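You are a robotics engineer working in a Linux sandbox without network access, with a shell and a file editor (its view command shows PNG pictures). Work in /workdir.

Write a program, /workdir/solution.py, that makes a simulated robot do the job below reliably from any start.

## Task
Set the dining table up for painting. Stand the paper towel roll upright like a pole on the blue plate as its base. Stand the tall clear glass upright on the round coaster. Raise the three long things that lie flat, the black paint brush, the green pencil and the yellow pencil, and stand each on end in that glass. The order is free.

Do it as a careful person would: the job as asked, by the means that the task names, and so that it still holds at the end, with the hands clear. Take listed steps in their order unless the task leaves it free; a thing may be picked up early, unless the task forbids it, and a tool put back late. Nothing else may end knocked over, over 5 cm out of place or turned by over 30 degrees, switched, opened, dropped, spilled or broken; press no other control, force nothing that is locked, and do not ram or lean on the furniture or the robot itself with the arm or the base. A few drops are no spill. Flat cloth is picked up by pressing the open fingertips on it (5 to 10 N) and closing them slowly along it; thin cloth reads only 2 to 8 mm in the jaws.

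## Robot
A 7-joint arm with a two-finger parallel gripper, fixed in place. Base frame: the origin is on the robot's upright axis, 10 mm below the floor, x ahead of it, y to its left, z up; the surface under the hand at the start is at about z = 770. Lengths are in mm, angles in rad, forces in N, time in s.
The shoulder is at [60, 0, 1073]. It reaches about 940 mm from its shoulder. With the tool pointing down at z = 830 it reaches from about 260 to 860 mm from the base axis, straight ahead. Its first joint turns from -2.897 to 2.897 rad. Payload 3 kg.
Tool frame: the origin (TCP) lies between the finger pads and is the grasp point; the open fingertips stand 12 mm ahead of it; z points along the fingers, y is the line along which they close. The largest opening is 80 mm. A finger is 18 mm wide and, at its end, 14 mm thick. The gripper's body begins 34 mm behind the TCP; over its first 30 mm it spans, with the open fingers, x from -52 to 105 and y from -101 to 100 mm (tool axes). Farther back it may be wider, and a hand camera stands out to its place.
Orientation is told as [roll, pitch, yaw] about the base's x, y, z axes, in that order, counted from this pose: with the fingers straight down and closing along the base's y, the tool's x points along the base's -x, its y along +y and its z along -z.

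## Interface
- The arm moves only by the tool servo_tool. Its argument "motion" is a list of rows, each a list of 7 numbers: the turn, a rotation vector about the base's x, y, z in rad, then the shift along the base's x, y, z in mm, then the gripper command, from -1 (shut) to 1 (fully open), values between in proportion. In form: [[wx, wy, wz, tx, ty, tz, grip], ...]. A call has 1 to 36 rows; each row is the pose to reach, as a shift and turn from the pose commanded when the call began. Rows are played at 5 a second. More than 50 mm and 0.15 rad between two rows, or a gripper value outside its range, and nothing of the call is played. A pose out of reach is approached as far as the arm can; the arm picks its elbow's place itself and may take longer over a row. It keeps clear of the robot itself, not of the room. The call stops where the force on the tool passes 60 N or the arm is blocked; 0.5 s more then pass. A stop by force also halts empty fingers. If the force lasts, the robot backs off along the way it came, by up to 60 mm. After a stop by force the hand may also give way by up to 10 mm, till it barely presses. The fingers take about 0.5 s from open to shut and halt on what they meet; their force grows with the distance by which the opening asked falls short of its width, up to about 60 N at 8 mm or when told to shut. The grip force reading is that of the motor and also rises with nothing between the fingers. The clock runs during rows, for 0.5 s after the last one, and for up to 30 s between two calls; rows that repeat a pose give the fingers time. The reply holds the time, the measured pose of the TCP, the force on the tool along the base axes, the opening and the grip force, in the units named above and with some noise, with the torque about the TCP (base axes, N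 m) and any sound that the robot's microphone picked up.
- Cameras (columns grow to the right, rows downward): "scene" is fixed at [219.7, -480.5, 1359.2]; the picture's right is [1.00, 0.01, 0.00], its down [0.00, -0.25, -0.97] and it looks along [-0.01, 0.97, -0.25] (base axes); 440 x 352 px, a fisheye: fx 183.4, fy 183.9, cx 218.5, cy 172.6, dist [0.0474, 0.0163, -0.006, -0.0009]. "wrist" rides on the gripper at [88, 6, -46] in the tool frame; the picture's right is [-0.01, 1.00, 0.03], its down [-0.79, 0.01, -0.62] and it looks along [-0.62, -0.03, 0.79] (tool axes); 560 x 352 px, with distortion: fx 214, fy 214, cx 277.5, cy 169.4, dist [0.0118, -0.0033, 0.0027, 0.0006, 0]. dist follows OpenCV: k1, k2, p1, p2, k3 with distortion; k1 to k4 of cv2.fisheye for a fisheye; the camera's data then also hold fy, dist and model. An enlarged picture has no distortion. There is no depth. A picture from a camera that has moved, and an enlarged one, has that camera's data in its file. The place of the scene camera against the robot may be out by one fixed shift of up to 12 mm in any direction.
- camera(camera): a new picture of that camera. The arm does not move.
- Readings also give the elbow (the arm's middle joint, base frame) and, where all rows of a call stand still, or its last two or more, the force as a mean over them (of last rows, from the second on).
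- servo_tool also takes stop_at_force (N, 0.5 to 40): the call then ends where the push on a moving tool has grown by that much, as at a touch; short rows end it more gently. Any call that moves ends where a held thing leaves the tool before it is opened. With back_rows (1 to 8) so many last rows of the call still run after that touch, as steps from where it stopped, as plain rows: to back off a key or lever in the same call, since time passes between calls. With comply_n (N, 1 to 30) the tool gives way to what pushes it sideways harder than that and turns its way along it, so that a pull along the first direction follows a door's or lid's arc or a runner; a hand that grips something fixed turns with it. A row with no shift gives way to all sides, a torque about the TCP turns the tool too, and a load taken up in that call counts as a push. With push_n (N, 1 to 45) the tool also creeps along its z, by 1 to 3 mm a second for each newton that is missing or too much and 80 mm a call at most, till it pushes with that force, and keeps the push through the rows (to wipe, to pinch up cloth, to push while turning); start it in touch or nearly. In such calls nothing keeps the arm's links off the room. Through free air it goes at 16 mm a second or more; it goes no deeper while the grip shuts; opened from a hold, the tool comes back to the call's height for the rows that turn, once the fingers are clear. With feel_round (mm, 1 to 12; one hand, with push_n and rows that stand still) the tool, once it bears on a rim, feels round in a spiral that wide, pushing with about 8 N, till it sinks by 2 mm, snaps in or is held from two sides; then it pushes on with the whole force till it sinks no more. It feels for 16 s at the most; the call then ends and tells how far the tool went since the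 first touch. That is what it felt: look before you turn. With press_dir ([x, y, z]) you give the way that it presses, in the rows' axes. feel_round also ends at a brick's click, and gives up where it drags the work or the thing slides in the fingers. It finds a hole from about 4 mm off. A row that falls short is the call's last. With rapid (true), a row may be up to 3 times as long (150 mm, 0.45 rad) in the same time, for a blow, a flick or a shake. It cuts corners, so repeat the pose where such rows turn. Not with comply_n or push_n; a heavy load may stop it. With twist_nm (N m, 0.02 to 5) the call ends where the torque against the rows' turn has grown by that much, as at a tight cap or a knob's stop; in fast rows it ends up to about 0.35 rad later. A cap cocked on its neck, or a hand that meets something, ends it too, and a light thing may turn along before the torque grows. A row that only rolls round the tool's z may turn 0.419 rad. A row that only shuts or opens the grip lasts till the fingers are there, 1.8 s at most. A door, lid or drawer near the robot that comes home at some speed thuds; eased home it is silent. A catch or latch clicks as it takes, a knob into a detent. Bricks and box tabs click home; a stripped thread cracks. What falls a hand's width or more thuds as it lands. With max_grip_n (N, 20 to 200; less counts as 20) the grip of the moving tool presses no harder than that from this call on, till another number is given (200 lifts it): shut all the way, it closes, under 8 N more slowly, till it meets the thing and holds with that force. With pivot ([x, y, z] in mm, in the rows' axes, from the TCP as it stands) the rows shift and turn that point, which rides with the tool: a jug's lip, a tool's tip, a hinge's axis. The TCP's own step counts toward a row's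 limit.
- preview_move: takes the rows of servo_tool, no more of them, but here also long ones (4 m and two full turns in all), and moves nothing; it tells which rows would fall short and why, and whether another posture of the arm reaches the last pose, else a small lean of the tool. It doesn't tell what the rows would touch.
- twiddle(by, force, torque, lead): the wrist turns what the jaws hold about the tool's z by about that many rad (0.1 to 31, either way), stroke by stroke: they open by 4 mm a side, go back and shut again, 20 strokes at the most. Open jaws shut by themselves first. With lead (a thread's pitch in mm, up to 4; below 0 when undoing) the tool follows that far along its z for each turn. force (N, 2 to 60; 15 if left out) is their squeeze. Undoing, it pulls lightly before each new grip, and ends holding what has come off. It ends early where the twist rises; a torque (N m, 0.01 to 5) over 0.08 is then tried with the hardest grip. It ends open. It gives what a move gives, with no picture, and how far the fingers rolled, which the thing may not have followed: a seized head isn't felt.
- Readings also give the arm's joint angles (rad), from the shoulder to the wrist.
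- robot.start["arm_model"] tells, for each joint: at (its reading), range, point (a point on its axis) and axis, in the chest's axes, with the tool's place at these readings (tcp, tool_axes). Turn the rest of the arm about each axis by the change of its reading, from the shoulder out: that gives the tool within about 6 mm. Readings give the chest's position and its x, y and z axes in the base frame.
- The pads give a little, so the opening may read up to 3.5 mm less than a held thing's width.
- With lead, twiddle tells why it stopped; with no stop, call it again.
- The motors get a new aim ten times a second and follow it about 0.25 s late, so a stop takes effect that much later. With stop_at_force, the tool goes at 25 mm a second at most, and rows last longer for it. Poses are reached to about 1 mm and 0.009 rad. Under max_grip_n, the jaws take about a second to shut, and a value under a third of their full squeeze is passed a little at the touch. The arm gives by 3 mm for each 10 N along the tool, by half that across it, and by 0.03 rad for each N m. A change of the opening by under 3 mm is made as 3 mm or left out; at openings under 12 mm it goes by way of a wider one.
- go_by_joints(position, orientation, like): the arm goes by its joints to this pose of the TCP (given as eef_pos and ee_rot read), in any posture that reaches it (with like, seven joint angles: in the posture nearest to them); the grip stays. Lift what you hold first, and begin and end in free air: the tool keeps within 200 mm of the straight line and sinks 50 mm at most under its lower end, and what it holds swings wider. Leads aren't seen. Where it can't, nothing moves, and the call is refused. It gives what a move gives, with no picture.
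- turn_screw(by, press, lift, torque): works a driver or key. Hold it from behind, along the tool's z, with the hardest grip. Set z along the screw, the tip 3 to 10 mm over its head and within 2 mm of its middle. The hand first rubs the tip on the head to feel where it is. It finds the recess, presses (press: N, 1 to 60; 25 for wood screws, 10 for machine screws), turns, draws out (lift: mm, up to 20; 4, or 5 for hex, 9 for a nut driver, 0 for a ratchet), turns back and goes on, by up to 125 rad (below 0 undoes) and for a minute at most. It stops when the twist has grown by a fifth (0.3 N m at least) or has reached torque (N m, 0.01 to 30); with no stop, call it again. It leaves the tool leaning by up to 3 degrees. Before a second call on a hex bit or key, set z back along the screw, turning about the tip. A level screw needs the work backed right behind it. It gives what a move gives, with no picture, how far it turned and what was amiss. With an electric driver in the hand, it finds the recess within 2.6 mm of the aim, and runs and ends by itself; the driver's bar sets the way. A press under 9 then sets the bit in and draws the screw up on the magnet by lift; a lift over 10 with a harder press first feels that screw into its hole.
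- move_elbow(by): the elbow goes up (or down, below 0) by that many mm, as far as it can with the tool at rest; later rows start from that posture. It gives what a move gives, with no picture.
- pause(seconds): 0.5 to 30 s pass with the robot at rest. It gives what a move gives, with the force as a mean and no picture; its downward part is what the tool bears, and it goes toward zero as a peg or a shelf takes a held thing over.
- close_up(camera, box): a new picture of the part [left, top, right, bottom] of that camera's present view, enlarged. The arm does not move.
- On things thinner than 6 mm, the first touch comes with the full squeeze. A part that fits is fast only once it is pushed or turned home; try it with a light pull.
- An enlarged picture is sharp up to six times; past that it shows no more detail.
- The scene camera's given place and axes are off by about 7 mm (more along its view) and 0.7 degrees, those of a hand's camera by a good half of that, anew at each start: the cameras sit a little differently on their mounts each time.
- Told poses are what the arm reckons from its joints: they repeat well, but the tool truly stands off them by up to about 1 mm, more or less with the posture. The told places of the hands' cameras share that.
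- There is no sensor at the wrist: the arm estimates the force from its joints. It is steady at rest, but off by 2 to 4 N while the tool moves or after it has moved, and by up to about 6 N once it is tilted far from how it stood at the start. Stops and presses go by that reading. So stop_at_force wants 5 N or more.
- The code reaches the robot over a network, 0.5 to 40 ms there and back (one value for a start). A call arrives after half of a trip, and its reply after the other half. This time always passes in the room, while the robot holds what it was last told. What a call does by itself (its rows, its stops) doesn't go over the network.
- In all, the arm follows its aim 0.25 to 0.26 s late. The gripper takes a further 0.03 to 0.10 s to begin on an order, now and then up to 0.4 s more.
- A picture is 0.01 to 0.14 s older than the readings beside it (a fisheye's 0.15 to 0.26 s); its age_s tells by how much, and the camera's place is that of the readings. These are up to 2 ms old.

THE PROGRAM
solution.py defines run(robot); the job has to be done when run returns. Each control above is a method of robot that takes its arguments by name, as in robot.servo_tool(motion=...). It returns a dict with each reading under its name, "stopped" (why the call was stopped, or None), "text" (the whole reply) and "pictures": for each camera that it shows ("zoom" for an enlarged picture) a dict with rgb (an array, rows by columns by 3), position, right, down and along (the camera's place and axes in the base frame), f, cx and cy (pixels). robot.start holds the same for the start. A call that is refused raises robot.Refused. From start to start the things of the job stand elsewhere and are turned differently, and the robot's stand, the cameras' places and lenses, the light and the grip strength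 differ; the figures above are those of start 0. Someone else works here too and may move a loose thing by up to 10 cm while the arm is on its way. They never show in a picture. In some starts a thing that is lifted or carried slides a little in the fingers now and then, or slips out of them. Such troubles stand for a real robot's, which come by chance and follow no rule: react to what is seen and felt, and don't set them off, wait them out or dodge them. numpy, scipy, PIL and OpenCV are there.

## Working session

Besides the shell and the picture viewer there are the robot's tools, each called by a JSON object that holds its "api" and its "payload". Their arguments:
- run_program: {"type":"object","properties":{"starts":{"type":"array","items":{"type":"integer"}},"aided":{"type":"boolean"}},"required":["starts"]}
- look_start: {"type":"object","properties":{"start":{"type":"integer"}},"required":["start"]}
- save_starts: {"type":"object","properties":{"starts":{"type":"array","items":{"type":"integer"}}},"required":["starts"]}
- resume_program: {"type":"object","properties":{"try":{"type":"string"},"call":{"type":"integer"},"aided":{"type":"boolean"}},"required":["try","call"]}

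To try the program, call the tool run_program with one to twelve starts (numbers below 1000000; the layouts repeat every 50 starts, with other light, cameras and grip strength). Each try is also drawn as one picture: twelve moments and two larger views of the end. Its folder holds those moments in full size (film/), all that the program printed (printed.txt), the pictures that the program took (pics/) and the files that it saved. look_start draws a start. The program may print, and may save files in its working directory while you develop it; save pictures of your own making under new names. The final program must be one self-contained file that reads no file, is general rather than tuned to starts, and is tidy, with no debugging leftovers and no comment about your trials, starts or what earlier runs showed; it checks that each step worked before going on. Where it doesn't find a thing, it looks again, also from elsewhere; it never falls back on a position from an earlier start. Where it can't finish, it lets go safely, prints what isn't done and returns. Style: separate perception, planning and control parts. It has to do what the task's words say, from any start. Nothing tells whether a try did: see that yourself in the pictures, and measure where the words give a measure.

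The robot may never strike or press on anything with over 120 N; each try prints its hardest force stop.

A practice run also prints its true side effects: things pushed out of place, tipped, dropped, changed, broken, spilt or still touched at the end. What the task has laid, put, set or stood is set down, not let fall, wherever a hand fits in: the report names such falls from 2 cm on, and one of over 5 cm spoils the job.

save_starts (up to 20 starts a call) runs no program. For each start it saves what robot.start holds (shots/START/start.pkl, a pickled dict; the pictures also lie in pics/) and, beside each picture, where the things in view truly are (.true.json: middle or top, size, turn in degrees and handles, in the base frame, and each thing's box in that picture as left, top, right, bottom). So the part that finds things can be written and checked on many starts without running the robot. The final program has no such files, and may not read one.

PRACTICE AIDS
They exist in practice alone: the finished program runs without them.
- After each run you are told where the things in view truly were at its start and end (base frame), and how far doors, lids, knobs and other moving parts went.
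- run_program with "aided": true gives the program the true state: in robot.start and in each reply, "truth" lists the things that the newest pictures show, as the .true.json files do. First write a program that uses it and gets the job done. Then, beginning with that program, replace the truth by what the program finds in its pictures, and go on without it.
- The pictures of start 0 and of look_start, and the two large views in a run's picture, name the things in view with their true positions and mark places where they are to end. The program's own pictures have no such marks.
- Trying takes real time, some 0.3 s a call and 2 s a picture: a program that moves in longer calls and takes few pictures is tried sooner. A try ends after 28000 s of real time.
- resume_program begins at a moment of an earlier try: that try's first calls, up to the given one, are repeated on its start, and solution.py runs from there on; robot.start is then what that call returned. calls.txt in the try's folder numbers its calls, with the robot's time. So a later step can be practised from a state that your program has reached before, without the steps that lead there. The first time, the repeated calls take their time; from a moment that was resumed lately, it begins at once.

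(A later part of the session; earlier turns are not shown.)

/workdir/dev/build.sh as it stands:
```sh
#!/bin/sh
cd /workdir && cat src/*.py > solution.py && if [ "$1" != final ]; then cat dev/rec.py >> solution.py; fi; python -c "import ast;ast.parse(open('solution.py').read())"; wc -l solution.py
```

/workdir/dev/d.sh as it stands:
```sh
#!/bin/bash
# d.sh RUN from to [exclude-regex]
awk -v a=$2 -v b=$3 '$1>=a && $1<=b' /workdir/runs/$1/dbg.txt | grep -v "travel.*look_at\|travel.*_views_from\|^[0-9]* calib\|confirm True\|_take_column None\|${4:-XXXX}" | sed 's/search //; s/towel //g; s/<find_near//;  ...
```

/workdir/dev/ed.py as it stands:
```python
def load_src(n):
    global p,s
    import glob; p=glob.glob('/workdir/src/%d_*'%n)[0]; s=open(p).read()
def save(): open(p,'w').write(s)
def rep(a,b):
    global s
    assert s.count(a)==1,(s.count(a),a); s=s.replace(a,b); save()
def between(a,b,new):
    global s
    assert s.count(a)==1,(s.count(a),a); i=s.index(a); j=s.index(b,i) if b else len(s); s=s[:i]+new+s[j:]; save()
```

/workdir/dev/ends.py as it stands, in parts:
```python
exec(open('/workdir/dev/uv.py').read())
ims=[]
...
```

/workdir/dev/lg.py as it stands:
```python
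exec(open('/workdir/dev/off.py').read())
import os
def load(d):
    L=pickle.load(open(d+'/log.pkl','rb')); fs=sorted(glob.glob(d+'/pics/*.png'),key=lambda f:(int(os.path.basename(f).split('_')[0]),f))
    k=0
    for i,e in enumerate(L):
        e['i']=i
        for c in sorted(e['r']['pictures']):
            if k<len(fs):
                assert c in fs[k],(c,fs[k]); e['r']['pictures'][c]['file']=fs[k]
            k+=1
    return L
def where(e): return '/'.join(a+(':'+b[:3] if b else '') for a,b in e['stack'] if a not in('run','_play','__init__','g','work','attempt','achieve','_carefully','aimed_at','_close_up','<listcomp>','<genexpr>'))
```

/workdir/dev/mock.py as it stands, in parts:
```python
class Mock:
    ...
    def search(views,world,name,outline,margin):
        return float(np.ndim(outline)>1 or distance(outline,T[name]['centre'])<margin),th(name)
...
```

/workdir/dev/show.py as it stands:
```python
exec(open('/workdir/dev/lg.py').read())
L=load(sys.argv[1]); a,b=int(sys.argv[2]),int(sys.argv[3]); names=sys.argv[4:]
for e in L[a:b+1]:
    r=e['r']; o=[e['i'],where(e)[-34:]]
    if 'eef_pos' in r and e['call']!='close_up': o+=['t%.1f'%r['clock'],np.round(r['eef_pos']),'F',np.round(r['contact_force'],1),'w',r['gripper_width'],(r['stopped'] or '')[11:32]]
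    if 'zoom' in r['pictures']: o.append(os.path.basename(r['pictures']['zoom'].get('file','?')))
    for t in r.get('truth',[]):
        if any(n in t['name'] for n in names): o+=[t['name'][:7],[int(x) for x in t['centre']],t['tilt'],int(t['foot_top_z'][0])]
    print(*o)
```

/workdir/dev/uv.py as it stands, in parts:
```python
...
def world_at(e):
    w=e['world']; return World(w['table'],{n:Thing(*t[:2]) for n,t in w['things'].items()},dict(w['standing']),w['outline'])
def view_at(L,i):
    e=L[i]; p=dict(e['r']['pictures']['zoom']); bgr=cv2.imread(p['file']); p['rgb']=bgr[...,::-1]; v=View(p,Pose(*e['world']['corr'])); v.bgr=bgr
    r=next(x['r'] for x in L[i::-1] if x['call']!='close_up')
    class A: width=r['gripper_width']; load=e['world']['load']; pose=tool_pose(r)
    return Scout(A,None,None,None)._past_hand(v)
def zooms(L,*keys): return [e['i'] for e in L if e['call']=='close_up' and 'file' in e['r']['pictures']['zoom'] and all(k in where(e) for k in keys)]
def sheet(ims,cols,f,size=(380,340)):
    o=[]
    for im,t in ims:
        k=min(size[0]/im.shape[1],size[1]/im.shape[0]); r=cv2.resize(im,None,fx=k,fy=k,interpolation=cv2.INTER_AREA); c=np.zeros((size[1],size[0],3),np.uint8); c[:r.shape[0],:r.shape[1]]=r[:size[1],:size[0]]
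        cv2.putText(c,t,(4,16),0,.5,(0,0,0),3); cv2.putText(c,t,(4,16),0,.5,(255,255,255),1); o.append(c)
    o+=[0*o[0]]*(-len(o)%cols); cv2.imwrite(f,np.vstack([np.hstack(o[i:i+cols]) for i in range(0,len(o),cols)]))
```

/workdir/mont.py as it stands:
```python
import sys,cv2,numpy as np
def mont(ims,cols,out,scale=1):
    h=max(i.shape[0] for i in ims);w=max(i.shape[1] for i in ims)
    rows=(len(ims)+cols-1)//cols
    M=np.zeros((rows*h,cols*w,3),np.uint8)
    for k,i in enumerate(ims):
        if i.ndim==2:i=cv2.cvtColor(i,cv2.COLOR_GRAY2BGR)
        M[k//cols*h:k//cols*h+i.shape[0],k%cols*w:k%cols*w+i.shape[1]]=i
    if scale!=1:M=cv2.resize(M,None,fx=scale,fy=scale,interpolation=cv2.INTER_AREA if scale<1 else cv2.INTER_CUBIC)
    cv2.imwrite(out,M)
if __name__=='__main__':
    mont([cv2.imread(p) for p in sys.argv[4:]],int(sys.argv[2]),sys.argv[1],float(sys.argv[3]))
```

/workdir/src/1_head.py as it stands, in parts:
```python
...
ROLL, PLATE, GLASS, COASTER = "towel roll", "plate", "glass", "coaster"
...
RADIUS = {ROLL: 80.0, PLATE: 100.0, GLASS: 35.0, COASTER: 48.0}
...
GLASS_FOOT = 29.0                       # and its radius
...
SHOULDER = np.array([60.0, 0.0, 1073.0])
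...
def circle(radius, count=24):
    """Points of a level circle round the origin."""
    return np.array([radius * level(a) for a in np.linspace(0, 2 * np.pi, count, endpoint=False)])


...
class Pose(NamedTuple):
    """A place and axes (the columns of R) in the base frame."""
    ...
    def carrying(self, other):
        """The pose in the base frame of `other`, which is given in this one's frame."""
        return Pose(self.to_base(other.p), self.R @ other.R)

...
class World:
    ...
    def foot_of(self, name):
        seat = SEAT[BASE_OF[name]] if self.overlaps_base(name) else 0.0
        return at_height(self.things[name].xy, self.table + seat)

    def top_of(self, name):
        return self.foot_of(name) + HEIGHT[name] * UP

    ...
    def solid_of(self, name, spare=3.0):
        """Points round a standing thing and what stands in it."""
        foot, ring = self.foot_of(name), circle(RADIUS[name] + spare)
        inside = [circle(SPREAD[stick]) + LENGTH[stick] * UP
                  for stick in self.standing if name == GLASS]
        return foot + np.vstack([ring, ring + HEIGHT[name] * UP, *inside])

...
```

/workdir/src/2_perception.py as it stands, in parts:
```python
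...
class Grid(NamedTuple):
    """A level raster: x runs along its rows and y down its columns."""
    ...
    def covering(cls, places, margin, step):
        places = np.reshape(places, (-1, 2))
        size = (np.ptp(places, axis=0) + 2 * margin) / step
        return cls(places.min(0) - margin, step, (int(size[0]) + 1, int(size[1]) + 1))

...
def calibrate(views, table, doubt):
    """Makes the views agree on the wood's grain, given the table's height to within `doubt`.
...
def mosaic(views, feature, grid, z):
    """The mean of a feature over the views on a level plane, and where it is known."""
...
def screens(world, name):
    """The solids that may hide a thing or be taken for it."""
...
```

View /tmp/s.png

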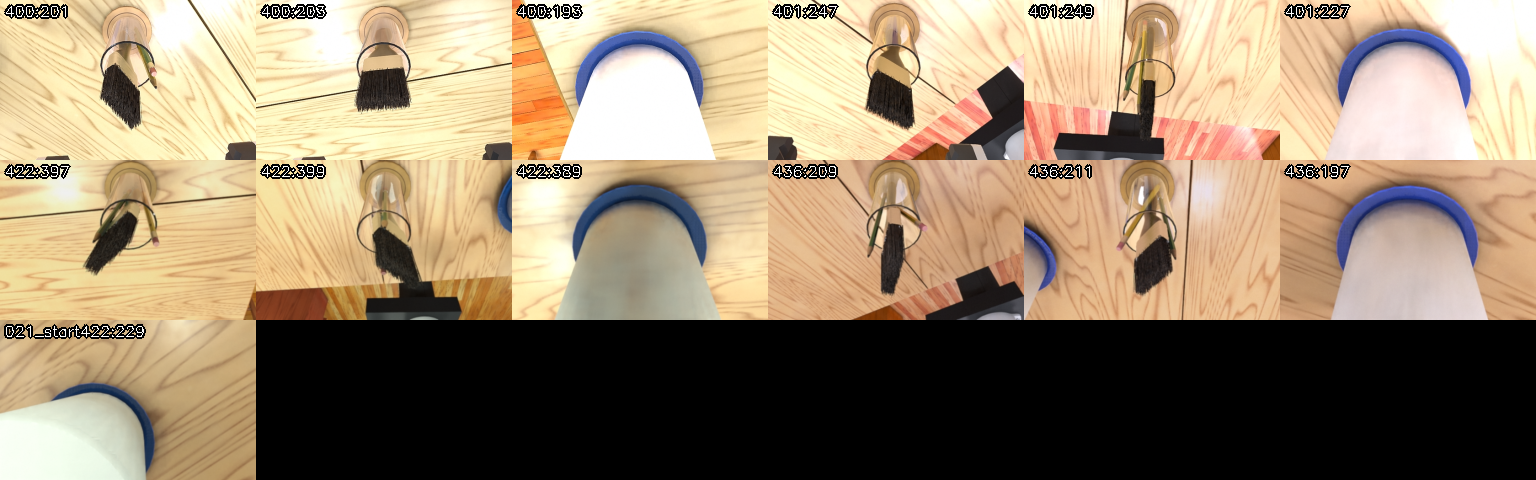

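```bash
cd /workdir && cat > /tmp/e.py <<'E'
exec(open('/workdir/dev/ed.py').read())
load_src(2)
between('def screens(world, name):','def search(views','''def screens(world, name):
    """The solids that may hide a thing or be taken for it."""
    others = {ROLL: [], PLATE: [ROLL], GLASS: [ROLL], COASTER: [ROLL, PLATE]}
    solids = [world.solid_of(other) for other in others.get(name, [ROLL, PLATE, GLASS])
              if other in world.things]
    if name == COASTER and GLASS in world.things:
        solids.append(np.vstack([world.top_of(GLASS) + circle(RADIUS[GLASS] + 4),
                                 world.foot_of(GLASS) + circle(GLASS_FOOT)]))
    return solids


''')
E
python /tmp/e.py; dev/d.sh 021_start400 185 210; dev/build.sh
```

```text
191 IN brush 0.77 [[8,0,9],[-22,0,227]];191 IN green 0.36 [[21,8,9],[4,35,178]];191 IN yellow 0.40 [[21,8,9],[24,21,180]];193 plate 0.92 (463.1 -317.0);195 roll 0.88 (461.7 -314.7);197 coaster 0.84 (672.3 -11.0);199 glass 0.81 (672.5 -10.4);203 IN green 0.35 [[21,8,9],[4,35,178]];203 IN yellow 0.44 [[21,8,9],[24,21,180]];203 IN brush 0.76 [[8,0,9],[-22,0,227]];203 PRINT The table is set up for painting.<run The table is set up for painting.;
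1952 solution.py
```

{"api": "run_program", "payload": {"starts": [452,453,454,455,456,457,458,459,460,461,462,463]}}

```text
start 452: the program ran to its end; ended at 654 s after 439 calls; force stops 0; side effects: none; picture: runs/022_start452/film.png
truly, at the start (base frame, mm): paper towel roll middle [874.0, 152.0, 891.0], turned 79.0 degrees; waffle plate middle [819.0, -274.0, 765.0], turned -171.0 degrees; water glass middle [845.0, 381.0, 822.0], turned -126.0 degrees; coaster middle [625.0, -4.0, 755.0], turned 170.0 degrees; paint brush middle [483.0, -255.0, 760.0], turned -49.0 degrees; pencil middle [745.0, 368.0, 756.0], turned 108.0 degrees; pencil middle [494.0, 161.0, 756.0], turned -134.0 degrees
truly, at the end (base frame, mm): paper towel roll middle [819.0, -276.0, 906.0], turned 80.0 degrees; waffle plate middle [820.0, -276.0, 765.0], turned -170.0 degrees; water glass middle [625.0, -4.0, 829.0], turned 129.0 degrees; coaster middle [625.0, -3.0, 755.0], turned 170.0 degrees; paint brush middle [625.0, -14.0, 877.0], turned -90.0 degrees; pencil middle [626.0, 3.0, 853.0], turned 93.0 degrees; pencil middle [496.0, 163.0, 756.0], turned -135.0 degrees
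towel roll: the towel roll is no longer where it was
yellow pencil: the arm was stopped: stopped in row 4: the held thing left the tool; the commanded pose is now the measured one
yellow pencil: the fingers stand 0 mm apart
yellow pencil: the fingers stand 0 mm apart
yellow pencil: the fingers stand 0 mm apart
yellow pencil: the fingers stand 0 mm apart
yellow pencil: the fingers stand 0 mm apart
yellow pencil: the fingers stand 0 mm apart
yellow pencil: the fingers stand 0 mm apart
yellow pencil: the fingers stand 0 mm apart
yellow pencil: the fingers stand 0 mm apart
yellow pencil: the fingers stand 0 mm apart
yellow pencil: the fingers stand 0 mm apart
yellow pencil: the fingers stand 0 mm apart
yellow pencil: the fingers stand 0 mm apart
yellow pencil: the fingers stand 0 mm apart
yellow pencil: the fingers stand 0 mm apart
yellow pencil: the yellow pencil is no longer where it was
yellow pencil: the yellow pencil is no longer where it was
Not in place: yellow pencil

start 453: the program ran to its end; ended at 394 s after 264 calls; force stops 0; side effects: none; picture: runs/022_start453/film.png
truly, at the start (base frame, mm): paper towel roll middle [842.0, 121.0, 901.0], turned -160.0 degrees; waffle plate middle [821.0, -248.0, 774.0], turned -179.0 degrees; water glass middle [686.0, 322.0, 832.0], turned 14.0 degrees; coaster middle [591.0, -99.0, 765.0], turned -6.0 degrees; paint brush middle [500.0, 74.0, 770.0], turned -108.0 degrees; pencil middle [557.0, 500.0, 765.0], turned -43.0 degrees; pencil middle [459.0, 254.0, 765.0], turned 21.0 degrees
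truly, at the end (base frame, mm): paper towel roll middle [820.0, -248.0, 915.0], turned -161.0 degrees; waffle plate middle [820.0, -248.0, 774.0], turned -180.0 degrees; water glass middle [592.0, -100.0, 839.0], turned 17.0 degrees; coaster middle [591.0, -99.0, 765.0], turned -6.0 degrees; paint brush middle [592.0, -110.0, 887.0], turned -95.0 degrees; pencil middle [582.0, -90.0, 860.0], turned -166.0 degrees
The table is set up for painting.

start 454: the program ran to its end; ended at 335 s after 218 calls; force stops 0; side effects: none; picture: runs/022_start454/film.png
truly, at the start (base frame, mm): paper towel roll middle [876.0, 144.0, 905.0], turned 76.0 degrees; waffle plate middle [662.0, -317.0, 778.0], turned -155.0 degrees; water glass middle [683.0, 279.0, 835.0], turned 175.0 degrees; coaster middle [657.0, -71.0, 769.0], turned 163.0 degrees; paint brush middle [400.0, -156.0, 773.0], turned 63.0 degrees; pencil middle [557.0, 263.0, 769.0], turned 51.0 degrees; pencil middle [474.0, 121.0, 769.0], turned -160.0 degrees
truly, at the end (base frame, mm): paper towel roll middle [663.0, -318.0, 919.0], turned 75.0 degrees; waffle plate middle [663.0, -318.0, 778.0], turned -155.0 degrees; water glass middle [657.0, -71.0, 842.0], turned 175.0 degrees; coaster middle [657.0, -71.0, 769.0], turned 163.0 degrees; paint brush middle [648.0, -76.0, 891.0], turned 31.0 degrees; pencil middle [678.0, -59.0, 867.0], turned 28.0 degrees
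solution.py:420: RuntimeWarning: divide by zero encountered in divide
  return np.clip((values - low) / (high - low), 0, 1)
green pencil: the fingers stand 0 mm apart
The table is set up for painting.

start 455: the program ran to its end; ended at 373 s after 232 calls; force stops 0; side effects: none; picture: runs/022_start455/film.png
truly, at the start (base frame, mm): paper towel roll middle [943.0, 48.0, 901.0], turned -96.0 degrees; waffle plate middle [655.0, -207.0, 774.0], turned 60.0 degrees; water glass middle [801.0, 247.0, 831.0], turned 139.0 degrees; coaster middle [613.0, 292.0, 765.0], turned 6.0 degrees; paint brush middle [478.0, 23.0, 770.0], turned -17.0 degrees; pencil middle [764.0, 464.0, 765.0], turned 98.0 degrees; pencil middle [491.0, 314.0, 765.0], turned -49.0 degrees
truly, at the end (base frame, mm): paper towel roll middle [655.0, -208.0, 915.0], turned -132.0 degrees; waffle plate middle [655.0, -207.0, 774.0], turned 60.0 degrees; water glass middle [613.0, 293.0, 838.0], turned 139.0 degrees; coaster middle [613.0, 292.0, 765.0], turned 6.0 degrees; paint brush middle [612.0, 294.0, 887.0], turned 120.0 degrees; pencil middle [618.0, 269.0, 863.0], turned 100.0 degrees; pencil middle [601.0, 313.0, 863.0], turned -65.0 degrees
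REFUSED go_by_joints it found no way there; nothing moved
The table is set up for painting.

start 456: the program ran to its end; ended at 402 s after 278 calls; force stops 0; side effects: none; picture: runs/022_start456/film.png
truly, at the start (base frame, mm): paper towel roll middle [466.0, -777.0, 899.0], turned -102.0 degrees; waffle plate middle [220.0, -669.0, 772.0], turned -53.0 degrees; water glass middle [592.0, -357.0, 830.0], turned 99.0 degrees; coaster middle [588.0, -521.0, 763.0], turned -58.0 degrees; paint brush middle [190.0, -400.0, 768.0], turned 21.0 degrees; pencil middle [724.0, -208.0, 763.0], turned -107.0 degrees; pencil middle [565.0, -135.0, 763.0], turned -172.0 degrees
truly, at the end (base frame, mm): paper towel roll middle [219.0, -669.0, 914.0], turned -99.0 degrees; waffle plate middle [219.0, -669.0, 772.0], turned -53.0 degrees; coaster middle [588.0, -521.0, 763.0], turned -58.0 degrees
towel roll: the towel roll is no longer where it was
The table is set up for painting.

start 457: the program ran to its end; ended at 309 s after 189 calls; force stops 0; side effects: none; picture: runs/022_start457/film.png
truly, at the start (base frame, mm): paper towel roll middle [852.0, -158.0, 897.0], turned 103.0 degrees; waffle plate middle [606.0, -315.0, 770.0], turned 88.0 degrees; water glass middle [740.0, 209.0, 827.0], turned 46.0 degrees; coaster middle [515.0, 85.0, 761.0], turned 154.0 degrees; paint brush middle [430.0, -133.0, 765.0], turned 96.0 degrees; pencil middle [539.0, 412.0, 761.0], turned 23.0 degrees; pencil middle [400.0, 158.0, 761.0], turned 106.0 degrees
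truly, at the end (base frame, mm): paper towel roll middle [606.0, -315.0, 909.0], turned 88.0 degrees; waffle plate middle [606.0, -315.0, 770.0], turned 88.0 degrees; water glass middle [515.0, 85.0, 834.0], turned 46.0 degrees; coaster middle [515.0, 85.0, 761.0], turned 154.0 degrees; paint brush middle [520.0, 79.0, 883.0], turned 135.0 degrees; pencil middle [499.0, 102.0, 859.0], turned 132.0 degrees; pencil middle [491.0, 81.0, 859.0], turned -168.0 degrees
The table is set up for painting.

start 458: the program ran to its end; ended at 346 s after 213 calls; force stops 0; side effects: none; picture: runs/022_start458/film.png
truly, at the start (base frame, mm): paper towel roll middle [852.0, -25.0, 891.0], turned -161.0 degrees; waffle plate middle [867.0, -238.0, 764.0], turned 26.0 degrees; water glass middle [806.0, 464.0, 821.0], turned -53.0 degrees; coaster middle [562.0, -86.0, 755.0], turned -28.0 degrees; paint brush middle [419.0, 41.0, 760.0], turned -14.0 degrees; pencil middle [483.0, 369.0, 755.0], turned 167.0 degrees; pencil middle [468.0, 196.0, 755.0], turned 4.0 degrees
truly, at the end (base frame, mm): paper towel roll middle [868.0, -239.0, 905.0], turned -161.0 degrees; waffle plate middle [867.0, -239.0, 764.0], turned 26.0 degrees; water glass middle [563.0, -89.0, 828.0], turned -159.0 degrees; coaster middle [562.0, -86.0, 755.0], turned -28.0 degrees; paint brush middle [560.0, -95.0, 877.0], turned 74.0 degrees; pencil middle [576.0, -110.0, 853.0], turned 154.0 degrees; pencil middle [571.0, -80.0, 849.0], turned 3.0 degrees
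yellow pencil: the fingers stand 0 mm apart
The table is set up for painting.

start 459: the program ran to its end; ended at 313 s after 200 calls; force stops 1, the hardest at 60 N; side effects: none; picture: runs/022_start459/film.png
truly, at the start (base frame, mm): paper towel roll middle [843.0, -16.0, 904.0], turned -44.0 degrees; waffle plate middle [580.0, -320.0, 777.0], turned -80.0 degrees; water glass middle [674.0, 296.0, 835.0], turned -114.0 degrees; coaster middle [725.0, 149.0, 768.0], turned 90.0 degrees; paint brush middle [564.0, -100.0, 773.0], turned 174.0 degrees; pencil middle [552.0, 417.0, 768.0], turned 63.0 degrees; pencil middle [480.0, 113.0, 768.0], turned -104.0 degrees
truly, at the end (base frame, mm): paper towel roll middle [580.0, -321.0, 916.0], turned -79.0 degrees; waffle plate middle [580.0, -321.0, 777.0], turned -80.0 degrees; water glass middle [726.0, 148.0, 841.0], turned -114.0 degrees; coaster middle [725.0, 149.0, 768.0], turned 90.0 degrees; paint brush middle [725.0, 141.0, 890.0], turned 89.0 degrees; pencil middle [722.0, 172.0, 866.0], turned 112.0 degrees; pencil middle [747.0, 161.0, 866.0], turned -165.0 degrees
The table is set up for painting.

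start 460: the program ran to its end; ended at 969 s after 843 calls; force stops 0; side effects: none; picture: runs/022_start460/film.png
truly, at the start (base frame, mm): paper towel roll middle [863.0, -55.0, 907.0], turned -80.0 degrees; waffle plate middle [621.0, -251.0, 781.0], turned -86.0 degrees; water glass middle [851.0, 242.0, 838.0], turned 60.0 degrees; coaster middle [548.0, -45.0, 771.0], turned -155.0 degrees; paint brush middle [356.0, -118.0, 776.0], turned 91.0 degrees; pencil middle [644.0, 460.0, 772.0], turned 122.0 degrees; pencil middle [405.0, 277.0, 772.0], turned 119.0 degrees
truly, at the end (base frame, mm): paper towel roll middle [620.0, -251.0, 920.0], turned -118.0 degrees; waffle plate middle [621.0, -251.0, 781.0], turned -86.0 degrees; water glass middle [546.0, -45.0, 845.0], turned 0.0 degrees; coaster middle [548.0, -45.0, 771.0], turned -155.0 degrees; paint brush middle [553.0, -42.0, 891.0], turned 16.0 degrees; pencil middle [557.0, -41.0, 865.0], turned -25.0 degrees; pencil middle [565.0, -39.0, 869.0], turned 12.0 degrees
green pencil: the green pencil was not found
green pencil: the green pencil was not found
green pencil: the green pencil was not found
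green pencil: the green pencil was not found
green pencil: the arm has no free way
green pencil: the arm has no free way
green pencil: the arm has no free way
green pencil: the arm has no free way
green pencil: the arm has no free way
green pencil: the arm has no free way
green pencil: the arm has no free way
green pencil: the arm has no free way
Not in place: green pencil

start 461: the program ran to its end; ended at 536 s after 328 calls; force stops 0; side effects: none; picture: runs/022_start461/film.png
truly, at the start (base frame, mm): paper towel roll middle [836.0, -69.0, 892.0], turned -103.0 degrees; waffle plate middle [688.0, -324.0, 765.0], turned -37.0 degrees; water glass middle [860.0, 206.0, 822.0], turned 69.0 degrees; coaster middle [597.0, 164.0, 756.0], turned -91.0 degrees; paint brush middle [377.0, -91.0, 761.0], turned -51.0 degrees; pencil middle [563.0, 342.0, 756.0], turned 3.0 degrees; pencil middle [406.0, 196.0, 756.0], turned 34.0 degrees
truly, at the end (base frame, mm): paper towel roll middle [688.0, -325.0, 905.0], turned -103.0 degrees; waffle plate middle [688.0, -325.0, 765.0], turned -38.0 degrees; water glass middle [597.0, 164.0, 829.0], turned 39.0 degrees; coaster middle [597.0, 164.0, 756.0], turned -91.0 degrees; paint brush middle [602.0, 158.0, 878.0], turned 119.0 degrees; pencil middle [588.0, 186.0, 854.0], turned -78.0 degrees; pencil middle [607.0, 185.0, 854.0], turned -118.0 degrees
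green pencil: it did not come down on the glass's floor
green pencil: it did not come down on the glass's floor
green pencil: it did not come down on the glass's floor
green pencil: it does not go into the glass
REFUSED go_by_joints it found no way there; nothing moved
REFUSED go_by_joints it found no way there; nothing moved
green pencil: the arm has no free way
green pencil: the arm has no free way
green pencil: the arm has no free way
green pencil: the arm has no free way
green pencil: the arm has no free way
green pencil: the arm has no free way
green pencil: the arm has no free way
green pencil: the arm has no free way
green pencil: the arm has no free way
green pencil: the arm has no free way
green pencil: the arm has no free way
green pencil: the arm has no free way
Not in place: green pencil

start 462: the program ran to its end; ended at 669 s after 347 calls; force stops 0; side effects: none; picture: runs/022_start462/film.png
truly, at the start (base frame, mm): paper towel roll middle [643.0, -658.0, 907.0], turned -118.0 degrees; waffle plate middle [327.0, -644.0, 780.0], turned 1.0 degrees; water glass middle [657.0, -345.0, 838.0], turned 153.0 degrees; coaster middle [403.0, -404.0, 771.0], turned 20.0 degrees; paint brush middle [81.0, -423.0, 776.0], turned -120.0 degrees; pencil middle [689.0, -172.0, 772.0], turned 11.0 degrees; pencil middle [499.0, -83.0, 772.0], turned -75.0 degrees
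truly, at the end (base frame, mm): paper towel roll middle [698.0, -676.0, 907.0], turned -118.0 degrees; waffle plate middle [327.0, -644.0, 780.0], turned 1.0 degrees; water glass middle [402.0, -404.0, 845.0], turned 153.0 degrees; coaster middle [403.0, -404.0, 771.0], turned 20.0 degrees; paint brush middle [396.0, -413.0, 893.0], turned -122.0 degrees; pencil middle [389.0, -391.0, 867.0], turned -165.0 degrees; pencil middle [398.0, -393.0, 866.0], turned 176.0 degrees
towel roll: the towel roll is no longer where it was
towel roll: no grasp brings it onto its base
towel roll: no grasp brings it onto its base
towel roll: no grasp brings it onto its base
towel roll: no grasp brings it onto its base
towel roll: no grasp brings it onto its base
green pencil: the arm was stopped: stopped in row 4: the held thing left the tool; the commanded pose is now the measured one
towel roll: no grasp brings it onto its base
towel roll: no grasp brings it onto its base
towel roll: no grasp brings it onto its base
towel roll: no grasp brings it onto its base
towel roll: no grasp brings it onto its base
towel roll: no grasp brings it onto its base
towel roll: no grasp brings it onto its base
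towel roll: no grasp brings it onto its base
towel roll: no grasp brings it onto its base
towel roll: no grasp brings it onto its base
towel roll: no grasp brings it onto its base
towel roll: no grasp brings it onto its base
Not in place: towel roll

start 463: the program ran to its end; ended at 296 s after 190 calls; force stops 0; side effects: none; picture: runs/022_start463/film.png
truly, at the start (base frame, mm): paper towel roll middle [929.0, -19.0, 901.0], turned -135.0 degrees; waffle plate middle [694.0, -210.0, 774.0], turned -56.0 degrees; water glass middle [718.0, 540.0, 832.0], turned -17.0 degrees; coaster middle [776.0, 314.0, 765.0], turned 79.0 degrees; paint brush middle [649.0, 74.0, 770.0], turned -153.0 degrees; pencil middle [581.0, 360.0, 766.0], turned -50.0 degrees; pencil middle [482.0, 263.0, 766.0], turned -175.0 degrees
truly, at the end (base frame, mm): paper towel roll middle [695.0, -211.0, 915.0], turned -136.0 degrees; waffle plate middle [695.0, -211.0, 774.0], turned -55.0 degrees; water glass middle [777.0, 317.0, 839.0], turned -17.0 degrees; coaster middle [776.0, 314.0, 765.0], turned 79.0 degrees; paint brush middle [777.0, 308.0, 887.0], turned -89.0 degrees; pencil middle [776.0, 325.0, 863.0], turned 89.0 degrees; pencil middle [778.0, 301.0, 860.0], turned 44.0 degrees
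REFUSED go_by_joints it found no way there; nothing moved
The table is set up for painting.
```

```bash
cd /workdir && export OMP_NUM_THREADS=1 OPENBLAS_NUM_THREADS=1; grep -n "yellow" runs/022_start452/dbg.txt | head -3; dev/d.sh 022_start452 130 200; echo; grep -h -B6 "0 mm apart" runs/022_start45[48]/dbg.txt | cut -c1-100 | tr '\n' ';'; echo; grep -h "touch <_fingers" runs/022_start4*/dbg.txt | awk '{printf $NF" "}'; grep -h "touch <_felt" runs/022_start4*/dbg.txt | awk '{printf $NF" "}'
```

```text
19:49 search yellow pencil<find_on_table 0.88 (492.6 160.5 h46)
82:136 search yellow pencil<find_near 0.86 (493.6 161.2 h46)
84:139 still_there yellow pencil<confirm True
134 IN green 0.66 [[0,15,9],[-5,34,180]];136 yellow 0.86 (493.6 161.2 h46);138 travel <_approach Move(c1.6 h226 t0.50);140 touch <_fingers_to_table 0.57;142 grip <_take_stick 6.40;143 PRINT yellow: the arm was stopped: stopped in row 4: the held thing left the tool; the commanded pose is now the measured one;153 yellow:T 0.61 (451.5 -222.9 h127);155 yellow 0.51 (380.4 -298.6 h95);157 yellow 0.58 (379.3 -334.1 h96);159 yellow 0.58 (389.8 -429.2 h100);161 yellow 0.58 (399.9 -489.1 h104);163 yellow 0.49 (392.5 -463.2 h101);167 yellow 0.51 (396.0 -478.5 h102);169 yellow 0.51 (400.0 -479.4 h100);171 travel <_approach Move(c2.1 h100 t0.30);173 touch <_fingers_to_table 0.49;175 grip <_take_stick 0.00;175 PRINT yellow: the fingers stand 0 mm apart;180 yellow 0.55 (394.0 -463.3 h101);182 travel <_approach Move(c1.7 h101 t0.50);184 touch <_fingers_to_table 0.47;186 grip <_take_stick 0.00;186 PRINT yellow: the fingers stand 0 mm apart;191 yellow 0.57 (392.8 -457.2 h101);193 travel <_approach Move(c1.7 h101 t0.50);195 touch <_fingers_to_table 0.37;197 grip <_take_stick 0.00;197 PRINT yellow: the fingers stand 0 mm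 apart;

105 travel <look_at Move(c0.6 h0 t0.00);106 search green pencil<find_near 0.90 (557.9 263.0 h51);108 travel <_approach Move(c1.6 h231 t0.50);109 still_there green pencil<confirm True;110 touch <_fingers_to_table 0.70;112 grip <_take_stick 0.00;112 PRINT green pencil: the fingers stand 0 mm apart<_carefully green pencil: the fingers stand 0 mm;--;125 travel <look_at Move(c0.6 h0 t0.00);126 search yellow pencil<find_near 0.92 (469.1 195.5 h4);128 travel <_approach Move(c1.6 h184 t0.50);129 still_there yellow pencil<confirm True;130 touch <_fingers_to_table 0.21;132 grip <_take_stick 0.00;132 PRINT yellow pencil: the fingers stand 0 mm apart<_carefully yellow pencil: the fingers stand 0 ;
0.77 0.57 0.49 0.47 0.37 0.47 0.27 0.37 0.37 0.57 0.57 0.27 0.37 0.37 0.49 0.39 0.49 0.58 0.51 0.59 0.70 0.70 0.70 0.37 0.27 0.12 0.53 0.49 0.42 0.43 0.53 0.60 0.35 0.53 0.43 0.41 0.21 0.41 0.32 0.47 0.55 0.77 0.52 0.77 0.72 0.45 0.65 0.45 0.75 0.53 0.55 0.45 0.53 0.73 0.12 0.32 0.42 0.22 -0.46 0.26 -0.52 1.05 0.81 -1.04 0.27 1.19 0.85 0.19 -0.66 
```

```bash
cd /workdir && export OMP_NUM_THREADS=1 OPENBLAS_NUM_THREADS=1; cat > dev/pic.py <<'E'
exec(open('/workdir/dev/uv.py').read())
ims=[]
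for a in sys.argv[1:]:
    d,ii=a.split(':'); L=load(glob.glob('runs/'+d.replace('/','_start'))[0])
    for i in ii.split(','):
        v=view_at(L,int(i)); ims.append(((v.bgr*(0.55+0.45*v.clear[...,None])).astype(np.uint8),d+':'+i))
sheet(ims,4,'/tmp/s.png',(376,235))
E
dev/d.sh 022_start454 112 125; dev/d.sh 022_start458 132 142; dev/d.sh 022_start460 195 260 "IN [by]"; dev/d.sh 022_start461 90 175; python dev/pic.py 022/452:155,169 022/454:106,109 022/458:126,129
```

```text
112 grip <_take_stick 0.00;112 PRINT green: the fingers stand 0 mm apart;117 green 0.79 (491.0 320.0 h52);119 green 0.91 (491.1 320.3 h52);121 travel <_approach Move(c1.6 h232 t0.50);123 touch <_fingers_to_table 0.70;125 grip <_take_stick 5.80;
132 grip <_take_stick 0.00;132 PRINT yellow: the fingers stand 0 mm apart;137 yellow 0.87 (522.6 235.0 h6);139 yellow 0.92 (518.9 234.9 h6);141 travel <_approach Move(c1.6 h186 t0.50);
199 IN yellow 0.68 [[13,7,9],[-9,35,177]];199 IN brush 0.81 [[8,0,9],[29,34,225]];199 IN green 0.09 [[-21,8,9],[10,-38,172]];201 plate 0.92 (622.3 -249.4);203 roll 0.88 (618.1 -249.4);205 coaster 0.76 (548.0 -43.4);207 glass 0.65 (546.0 -44.3);211 IN yellow 0.76 [[-17,14,9],[22,-34,169]];211 IN green 0.13 [[-11,19,9],[36,-18,170]];211 IN brush 0.91 [[-21,8,9],[27,3,224]];213 IN yellow 0.76 [[8,0,9],[21,30,178]];213 IN green 0.26 [[21,-8,9],[-19,35,171]];213 IN brush 0.83 [[-21,8,9],[27,3,224]];215 IN yellow 0.58 [[17,14,9],[5,33,180]];215 IN green 0.30 [[21,-8,9],[-19,35,171]];215 IN brush 0.92 [[0,-15,9],[8,24,225]];219 IN brush 0.90 [[-21,8,9],[27,3,224]];219 IN yellow 0.84 [[-21,8,9],[23,-33,170]];219 IN green 0.13 [[-13,8,9],[28,-9,175]];221 IN brush 0.83 [[-21,8,9],[27,3,224]];221 IN yellow 0.76 [[8,0,9],[21,30,178]];221 IN green 0.27 [[21,-8,9],[-19,35,171]];223 IN brush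 0.86 [[-17,-14,9],[25,17,223]];223 IN yellow 0.52 [[8,13,9],[35,-9,177]];223 IN green 0.24 [[21,-8,9],[-19,35,171]];228 green:T 0.24 (978.4 -116.5 h160);233 green:T 0.10 (567.8 228.9 h90);238 green:T 0.30 (355.2 382.2 h18);243 green:T 0.27 (676.0 -369.6 h49);248 green:T 0.27 (676.0 -369.6 h49);253 green:T 0.62 (745.8 -745.0 h104);255 green -0.26 (791.1 -793.5 h102);259 green -0.34 (792.7 -799.6 h102);
91 carried <_carry_column None;92 coaster 0.81 (596.7 163.3);93 touch <move_column 0.90;98 coaster 0.85 (597.3 162.3);100 glass 0.94 (597.3 163.2);102 green 0.93 (564.2 341.7 h3);104 travel <_approach Move(c1.4 h183 t0.30);106 touch <_fingers_to_table 0.65;108 grip <_take_stick 6.00;111 glass 0.91 (597.8 163.6);112 travel <_insert Move(c0.9 h300 t0.30);114 touch <_insert None;114 PRINT green: it did not come down on the glass's floor<_insert green: it did not come down on the glass's floor;116 travel <_insert Move(c0.9 h285 t0.30);118 touch <_insert None;118 PRINT green: it did not come down on the glass's floor<_insert green: it did not come down on the glass's floor;120 travel <_insert Move(c0.9 h315 t0.30);122 touch <_insert None;122 PRINT green: it did not come down on the glass's floor<_insert green: it did not come down on the glass's floor;123 PRINT green: it does not go into the glass;126 travel <_lay_stick Move(c1.3 h0 t0.30);127 touch <_lay_stick 0.95;135 green 0.89 (660.8 -0.3 h-0);137 green 0.93 (660.0 -0.5);139 travel <_approach Move(c1.4 h180 t0.30);141 touch <_fingers_to_table 0.45;143 grip <_take_stick 6.60;147 glass 0.93 (597.3 163.9);148 travel <_insert Move(c0.9 h300 t0.30);150 touch <_insert -0.45;160 IN green 0.64 [[-7,13,9],[-17,29,180]];162 yellow 0.87 (407.6 198.0 h34);165 travel <_approach Move(c3.3 h34 t0.30);167 touch <_fingers_to_table 0.75;169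 grip <_take_stick 6.60;170 PRINT REFUSED go_by_joints<f it found no way there; nothing moved;171 PRINT REFUSED go_by_joints<f it found no way there; nothing moved;174 glass 0.94 (597.4 163.5);
```

View /tmp/s.png

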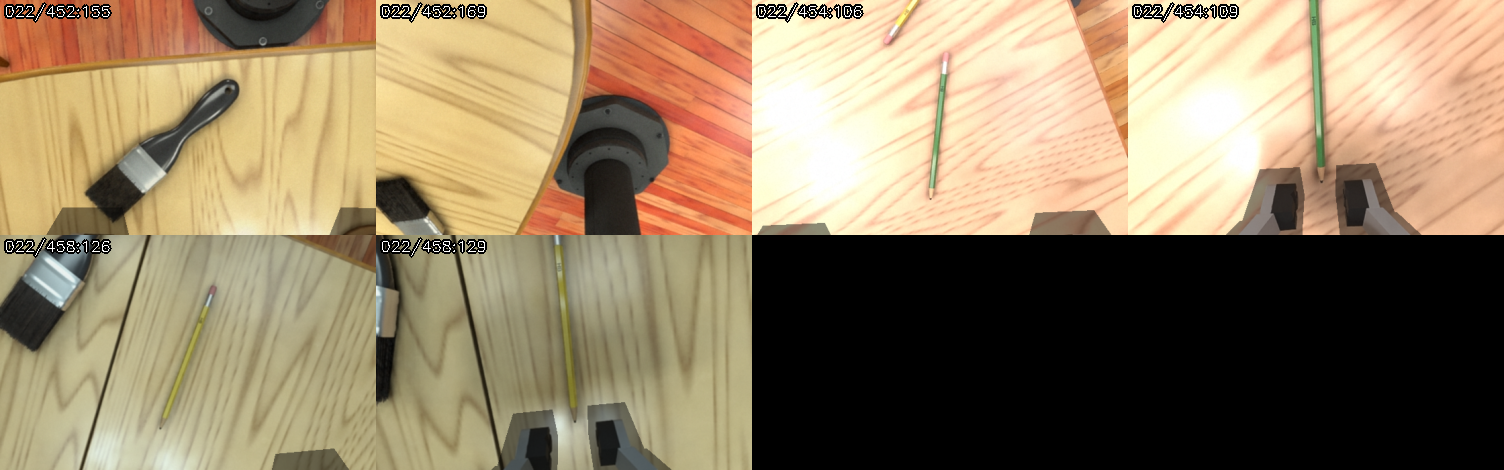

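```bash
cd /workdir && export OMP_NUM_THREADS=1 OPENBLAS_NUM_THREADS=1; python dev/pic.py 022/461:111,147 022/460:209,211,213,215,255; python dev/show.py runs/022_start461 108 115 | cut -c1-130; python - <<'E'
exec(open('/workdir/dev/uv.py').read())
L=load('runs/022_start459')
for e in L:
    r=e['r']
    if 'contact_force' in r and (np.linalg.norm(r['contact_force'])>14 or '60' in str(r['stopped'])): print(e['i'],where(e),np.round(r['contact_force']),r['stopped'])
E
grep "green" runs/022_start461/dbg.txt | awk '$1>215' | head -24 | cut -c1-70 | sed 's/search//; s/green pencil//' | tr '\n' ';'
```

```text
108 ove_stick:gre/_take_stick:gre/grip t163.4 [632. 345. 766.] F [-1.  -0.1  0.4] w 6.0 
109 ck:gre/_take_stick:gre/move/follow t164.7 [633. 345. 826.] F [-0.4  0.1 -1.5] w 6.0 
110 e:gla/look_at:gla/travel/_swing_to t166.8 [ 561.  266. 1004.] F [-1.   0.2 -0.5] w 6.0 
111 locate:gla/look_at:gla/view_of:gla 132_zoom.png
112 k:gre/_insert:gre/travel/_swing_to t171.0 [ 589.  179. 1127.] F [ 1.7  1.2 -2.5] w 6.0 
113 ck:gre/_insert:gre/touch_down/feel t178.7 [588. 179. 952.] F [ 1.9 -1.5 -0.8] w 6.0 
114 ck:gre/_insert:gre/touch_down/feel t181.6 [589. 179. 912.] F [ 1.6  0.4 -1.7] w 6.0 
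115 _stick:gre/_insert:gre/move/follow t185.0 [ 589.  179. 1127.] F [ 1.6  0.3 -1.5] w 6.0 
157 move_stick:bru/_take_stick:bru/_fingers_to_table/touch_down/feel [ 0. -0.  2.] stopped in row 16: the force on the tool passed its limit at 60 N (the readings are from after the stop); the commanded pose is now the measured one
217 _in_glass <seen_in_glass 0.27 [[-7, 13, 9], [-12;229 _in_glass <seen_in_glass 0.31 [[17, 14, 9], [-19;231 _in_glass <seen_in_glass 0.31 [[17, 14, 9], [-19;234 _in_glass <seen_in_glass 0.26 [[4, 22, 9], [-16,;239 _in_glass <seen_in_glass 0.13 [[-4, 7, 9], [-18,;241 _in_glass <seen_in_glass 0.18 [[22, 0, 9], [-6, ;243 _in_glass <seen_in_glass 0.18 [[22, 0, 9], [-11,;248  <find_on_table 0.22 (550.8 75.5 h159);253  <find_on_table 0.28 (1153.1 -21.6 h73);258  <find_on_table 0.37 (482.2 171.3 h104);263  <find_on_table 0.30 (611.4 164.8 h111);269  <find_on_table 0.26 (830.6 -486.8 h110);275  <find_on_table 0.55 (901.6 -775.8 h129);275 PRINT : the arm has no free way<_carefully green penci;277 PRINT : the arm has no free way<_carefully green penci;279 PRINT : the arm has no free way<_carefully green penci;281 PRINT : the arm has no free way<_carefully green penci;283 PRINT : the arm has no free way<_carefully green penci;285 PRINT : the arm has no free way<_carefully green penci;301 PRINT : the arm has no free way<_carefully green penci;303 PRINT : the arm has no free way<_carefully green penci;305 PRINT : the arm has no free way<_carefully green penci;307 PRINT : the arm has no free way<_carefully green penci;309 PRINT : the arm has no free way<_carefully green penci;
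```

View /tmp/s.png

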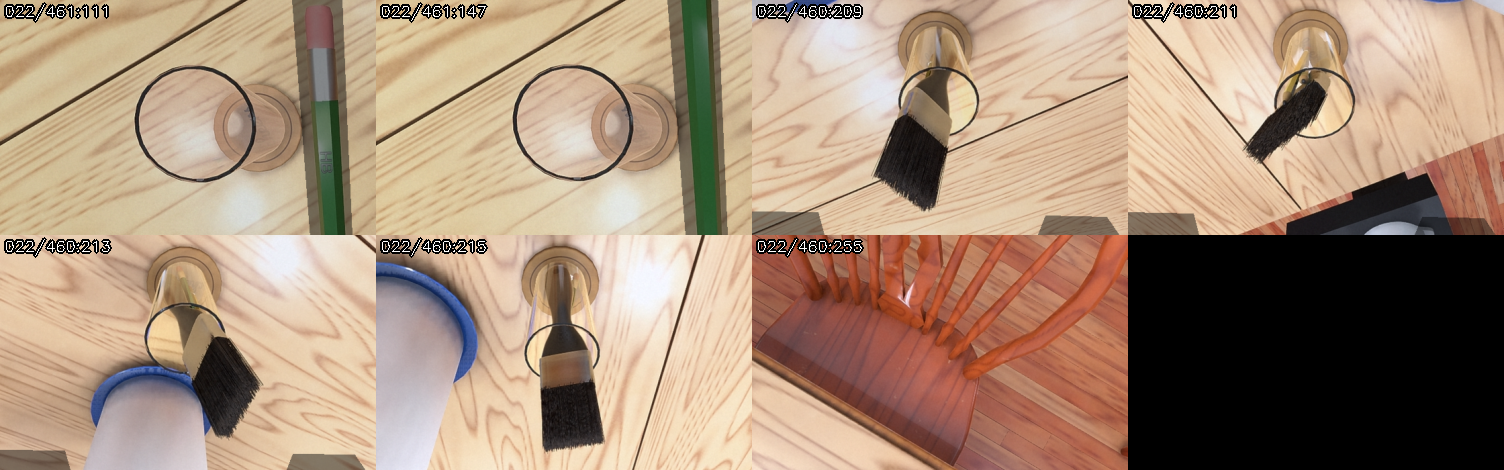

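```bash
cd /workdir && export OMP_NUM_THREADS=1 OPENBLAS_NUM_THREADS=1; cat > dev/outl.py <<'E'
exec(open('/workdir/dev/uv.py').read())
ims=[]
for d in sorted(glob.glob('runs/%s*'%sys.argv[1])):
    L=load(d); z=zooms(L,'survey','wide_views'); w=world_at(L[-1]); corr=Pose(*L[-1]['world']['corr'])
    V=[view_at(L,i) for i in z]
    for v in V: v.pose=v.told.carrying(corr)
    if len(sys.argv)>2: w.outline=calibrate(V,w.table,.3)[1]
    g=Grid.covering([(-200,-1150),(1400,1150)],0,8.)
    im=np.dstack([mosaic(V,lambda v:np.float32(v.bgr[...,c]),g,w.table)[0] for c in range(3)]).astype(np.uint8).copy()
    cv2.polylines(im,[np.int32((w.outline.reshape(-1,2)-g.corner)/8)],True,(255,0,0),1); cv2.circle(im,tuple(np.int32((SHOULDER[:2]-g.corner)/8).tolist()),980//8,(0,255,0))
    ims.append((im,d[-3:]))
sheet(ims,6,'/tmp/s.png',(201,288))
E
python dev/outl.py 022
```

```text
(no output)
```

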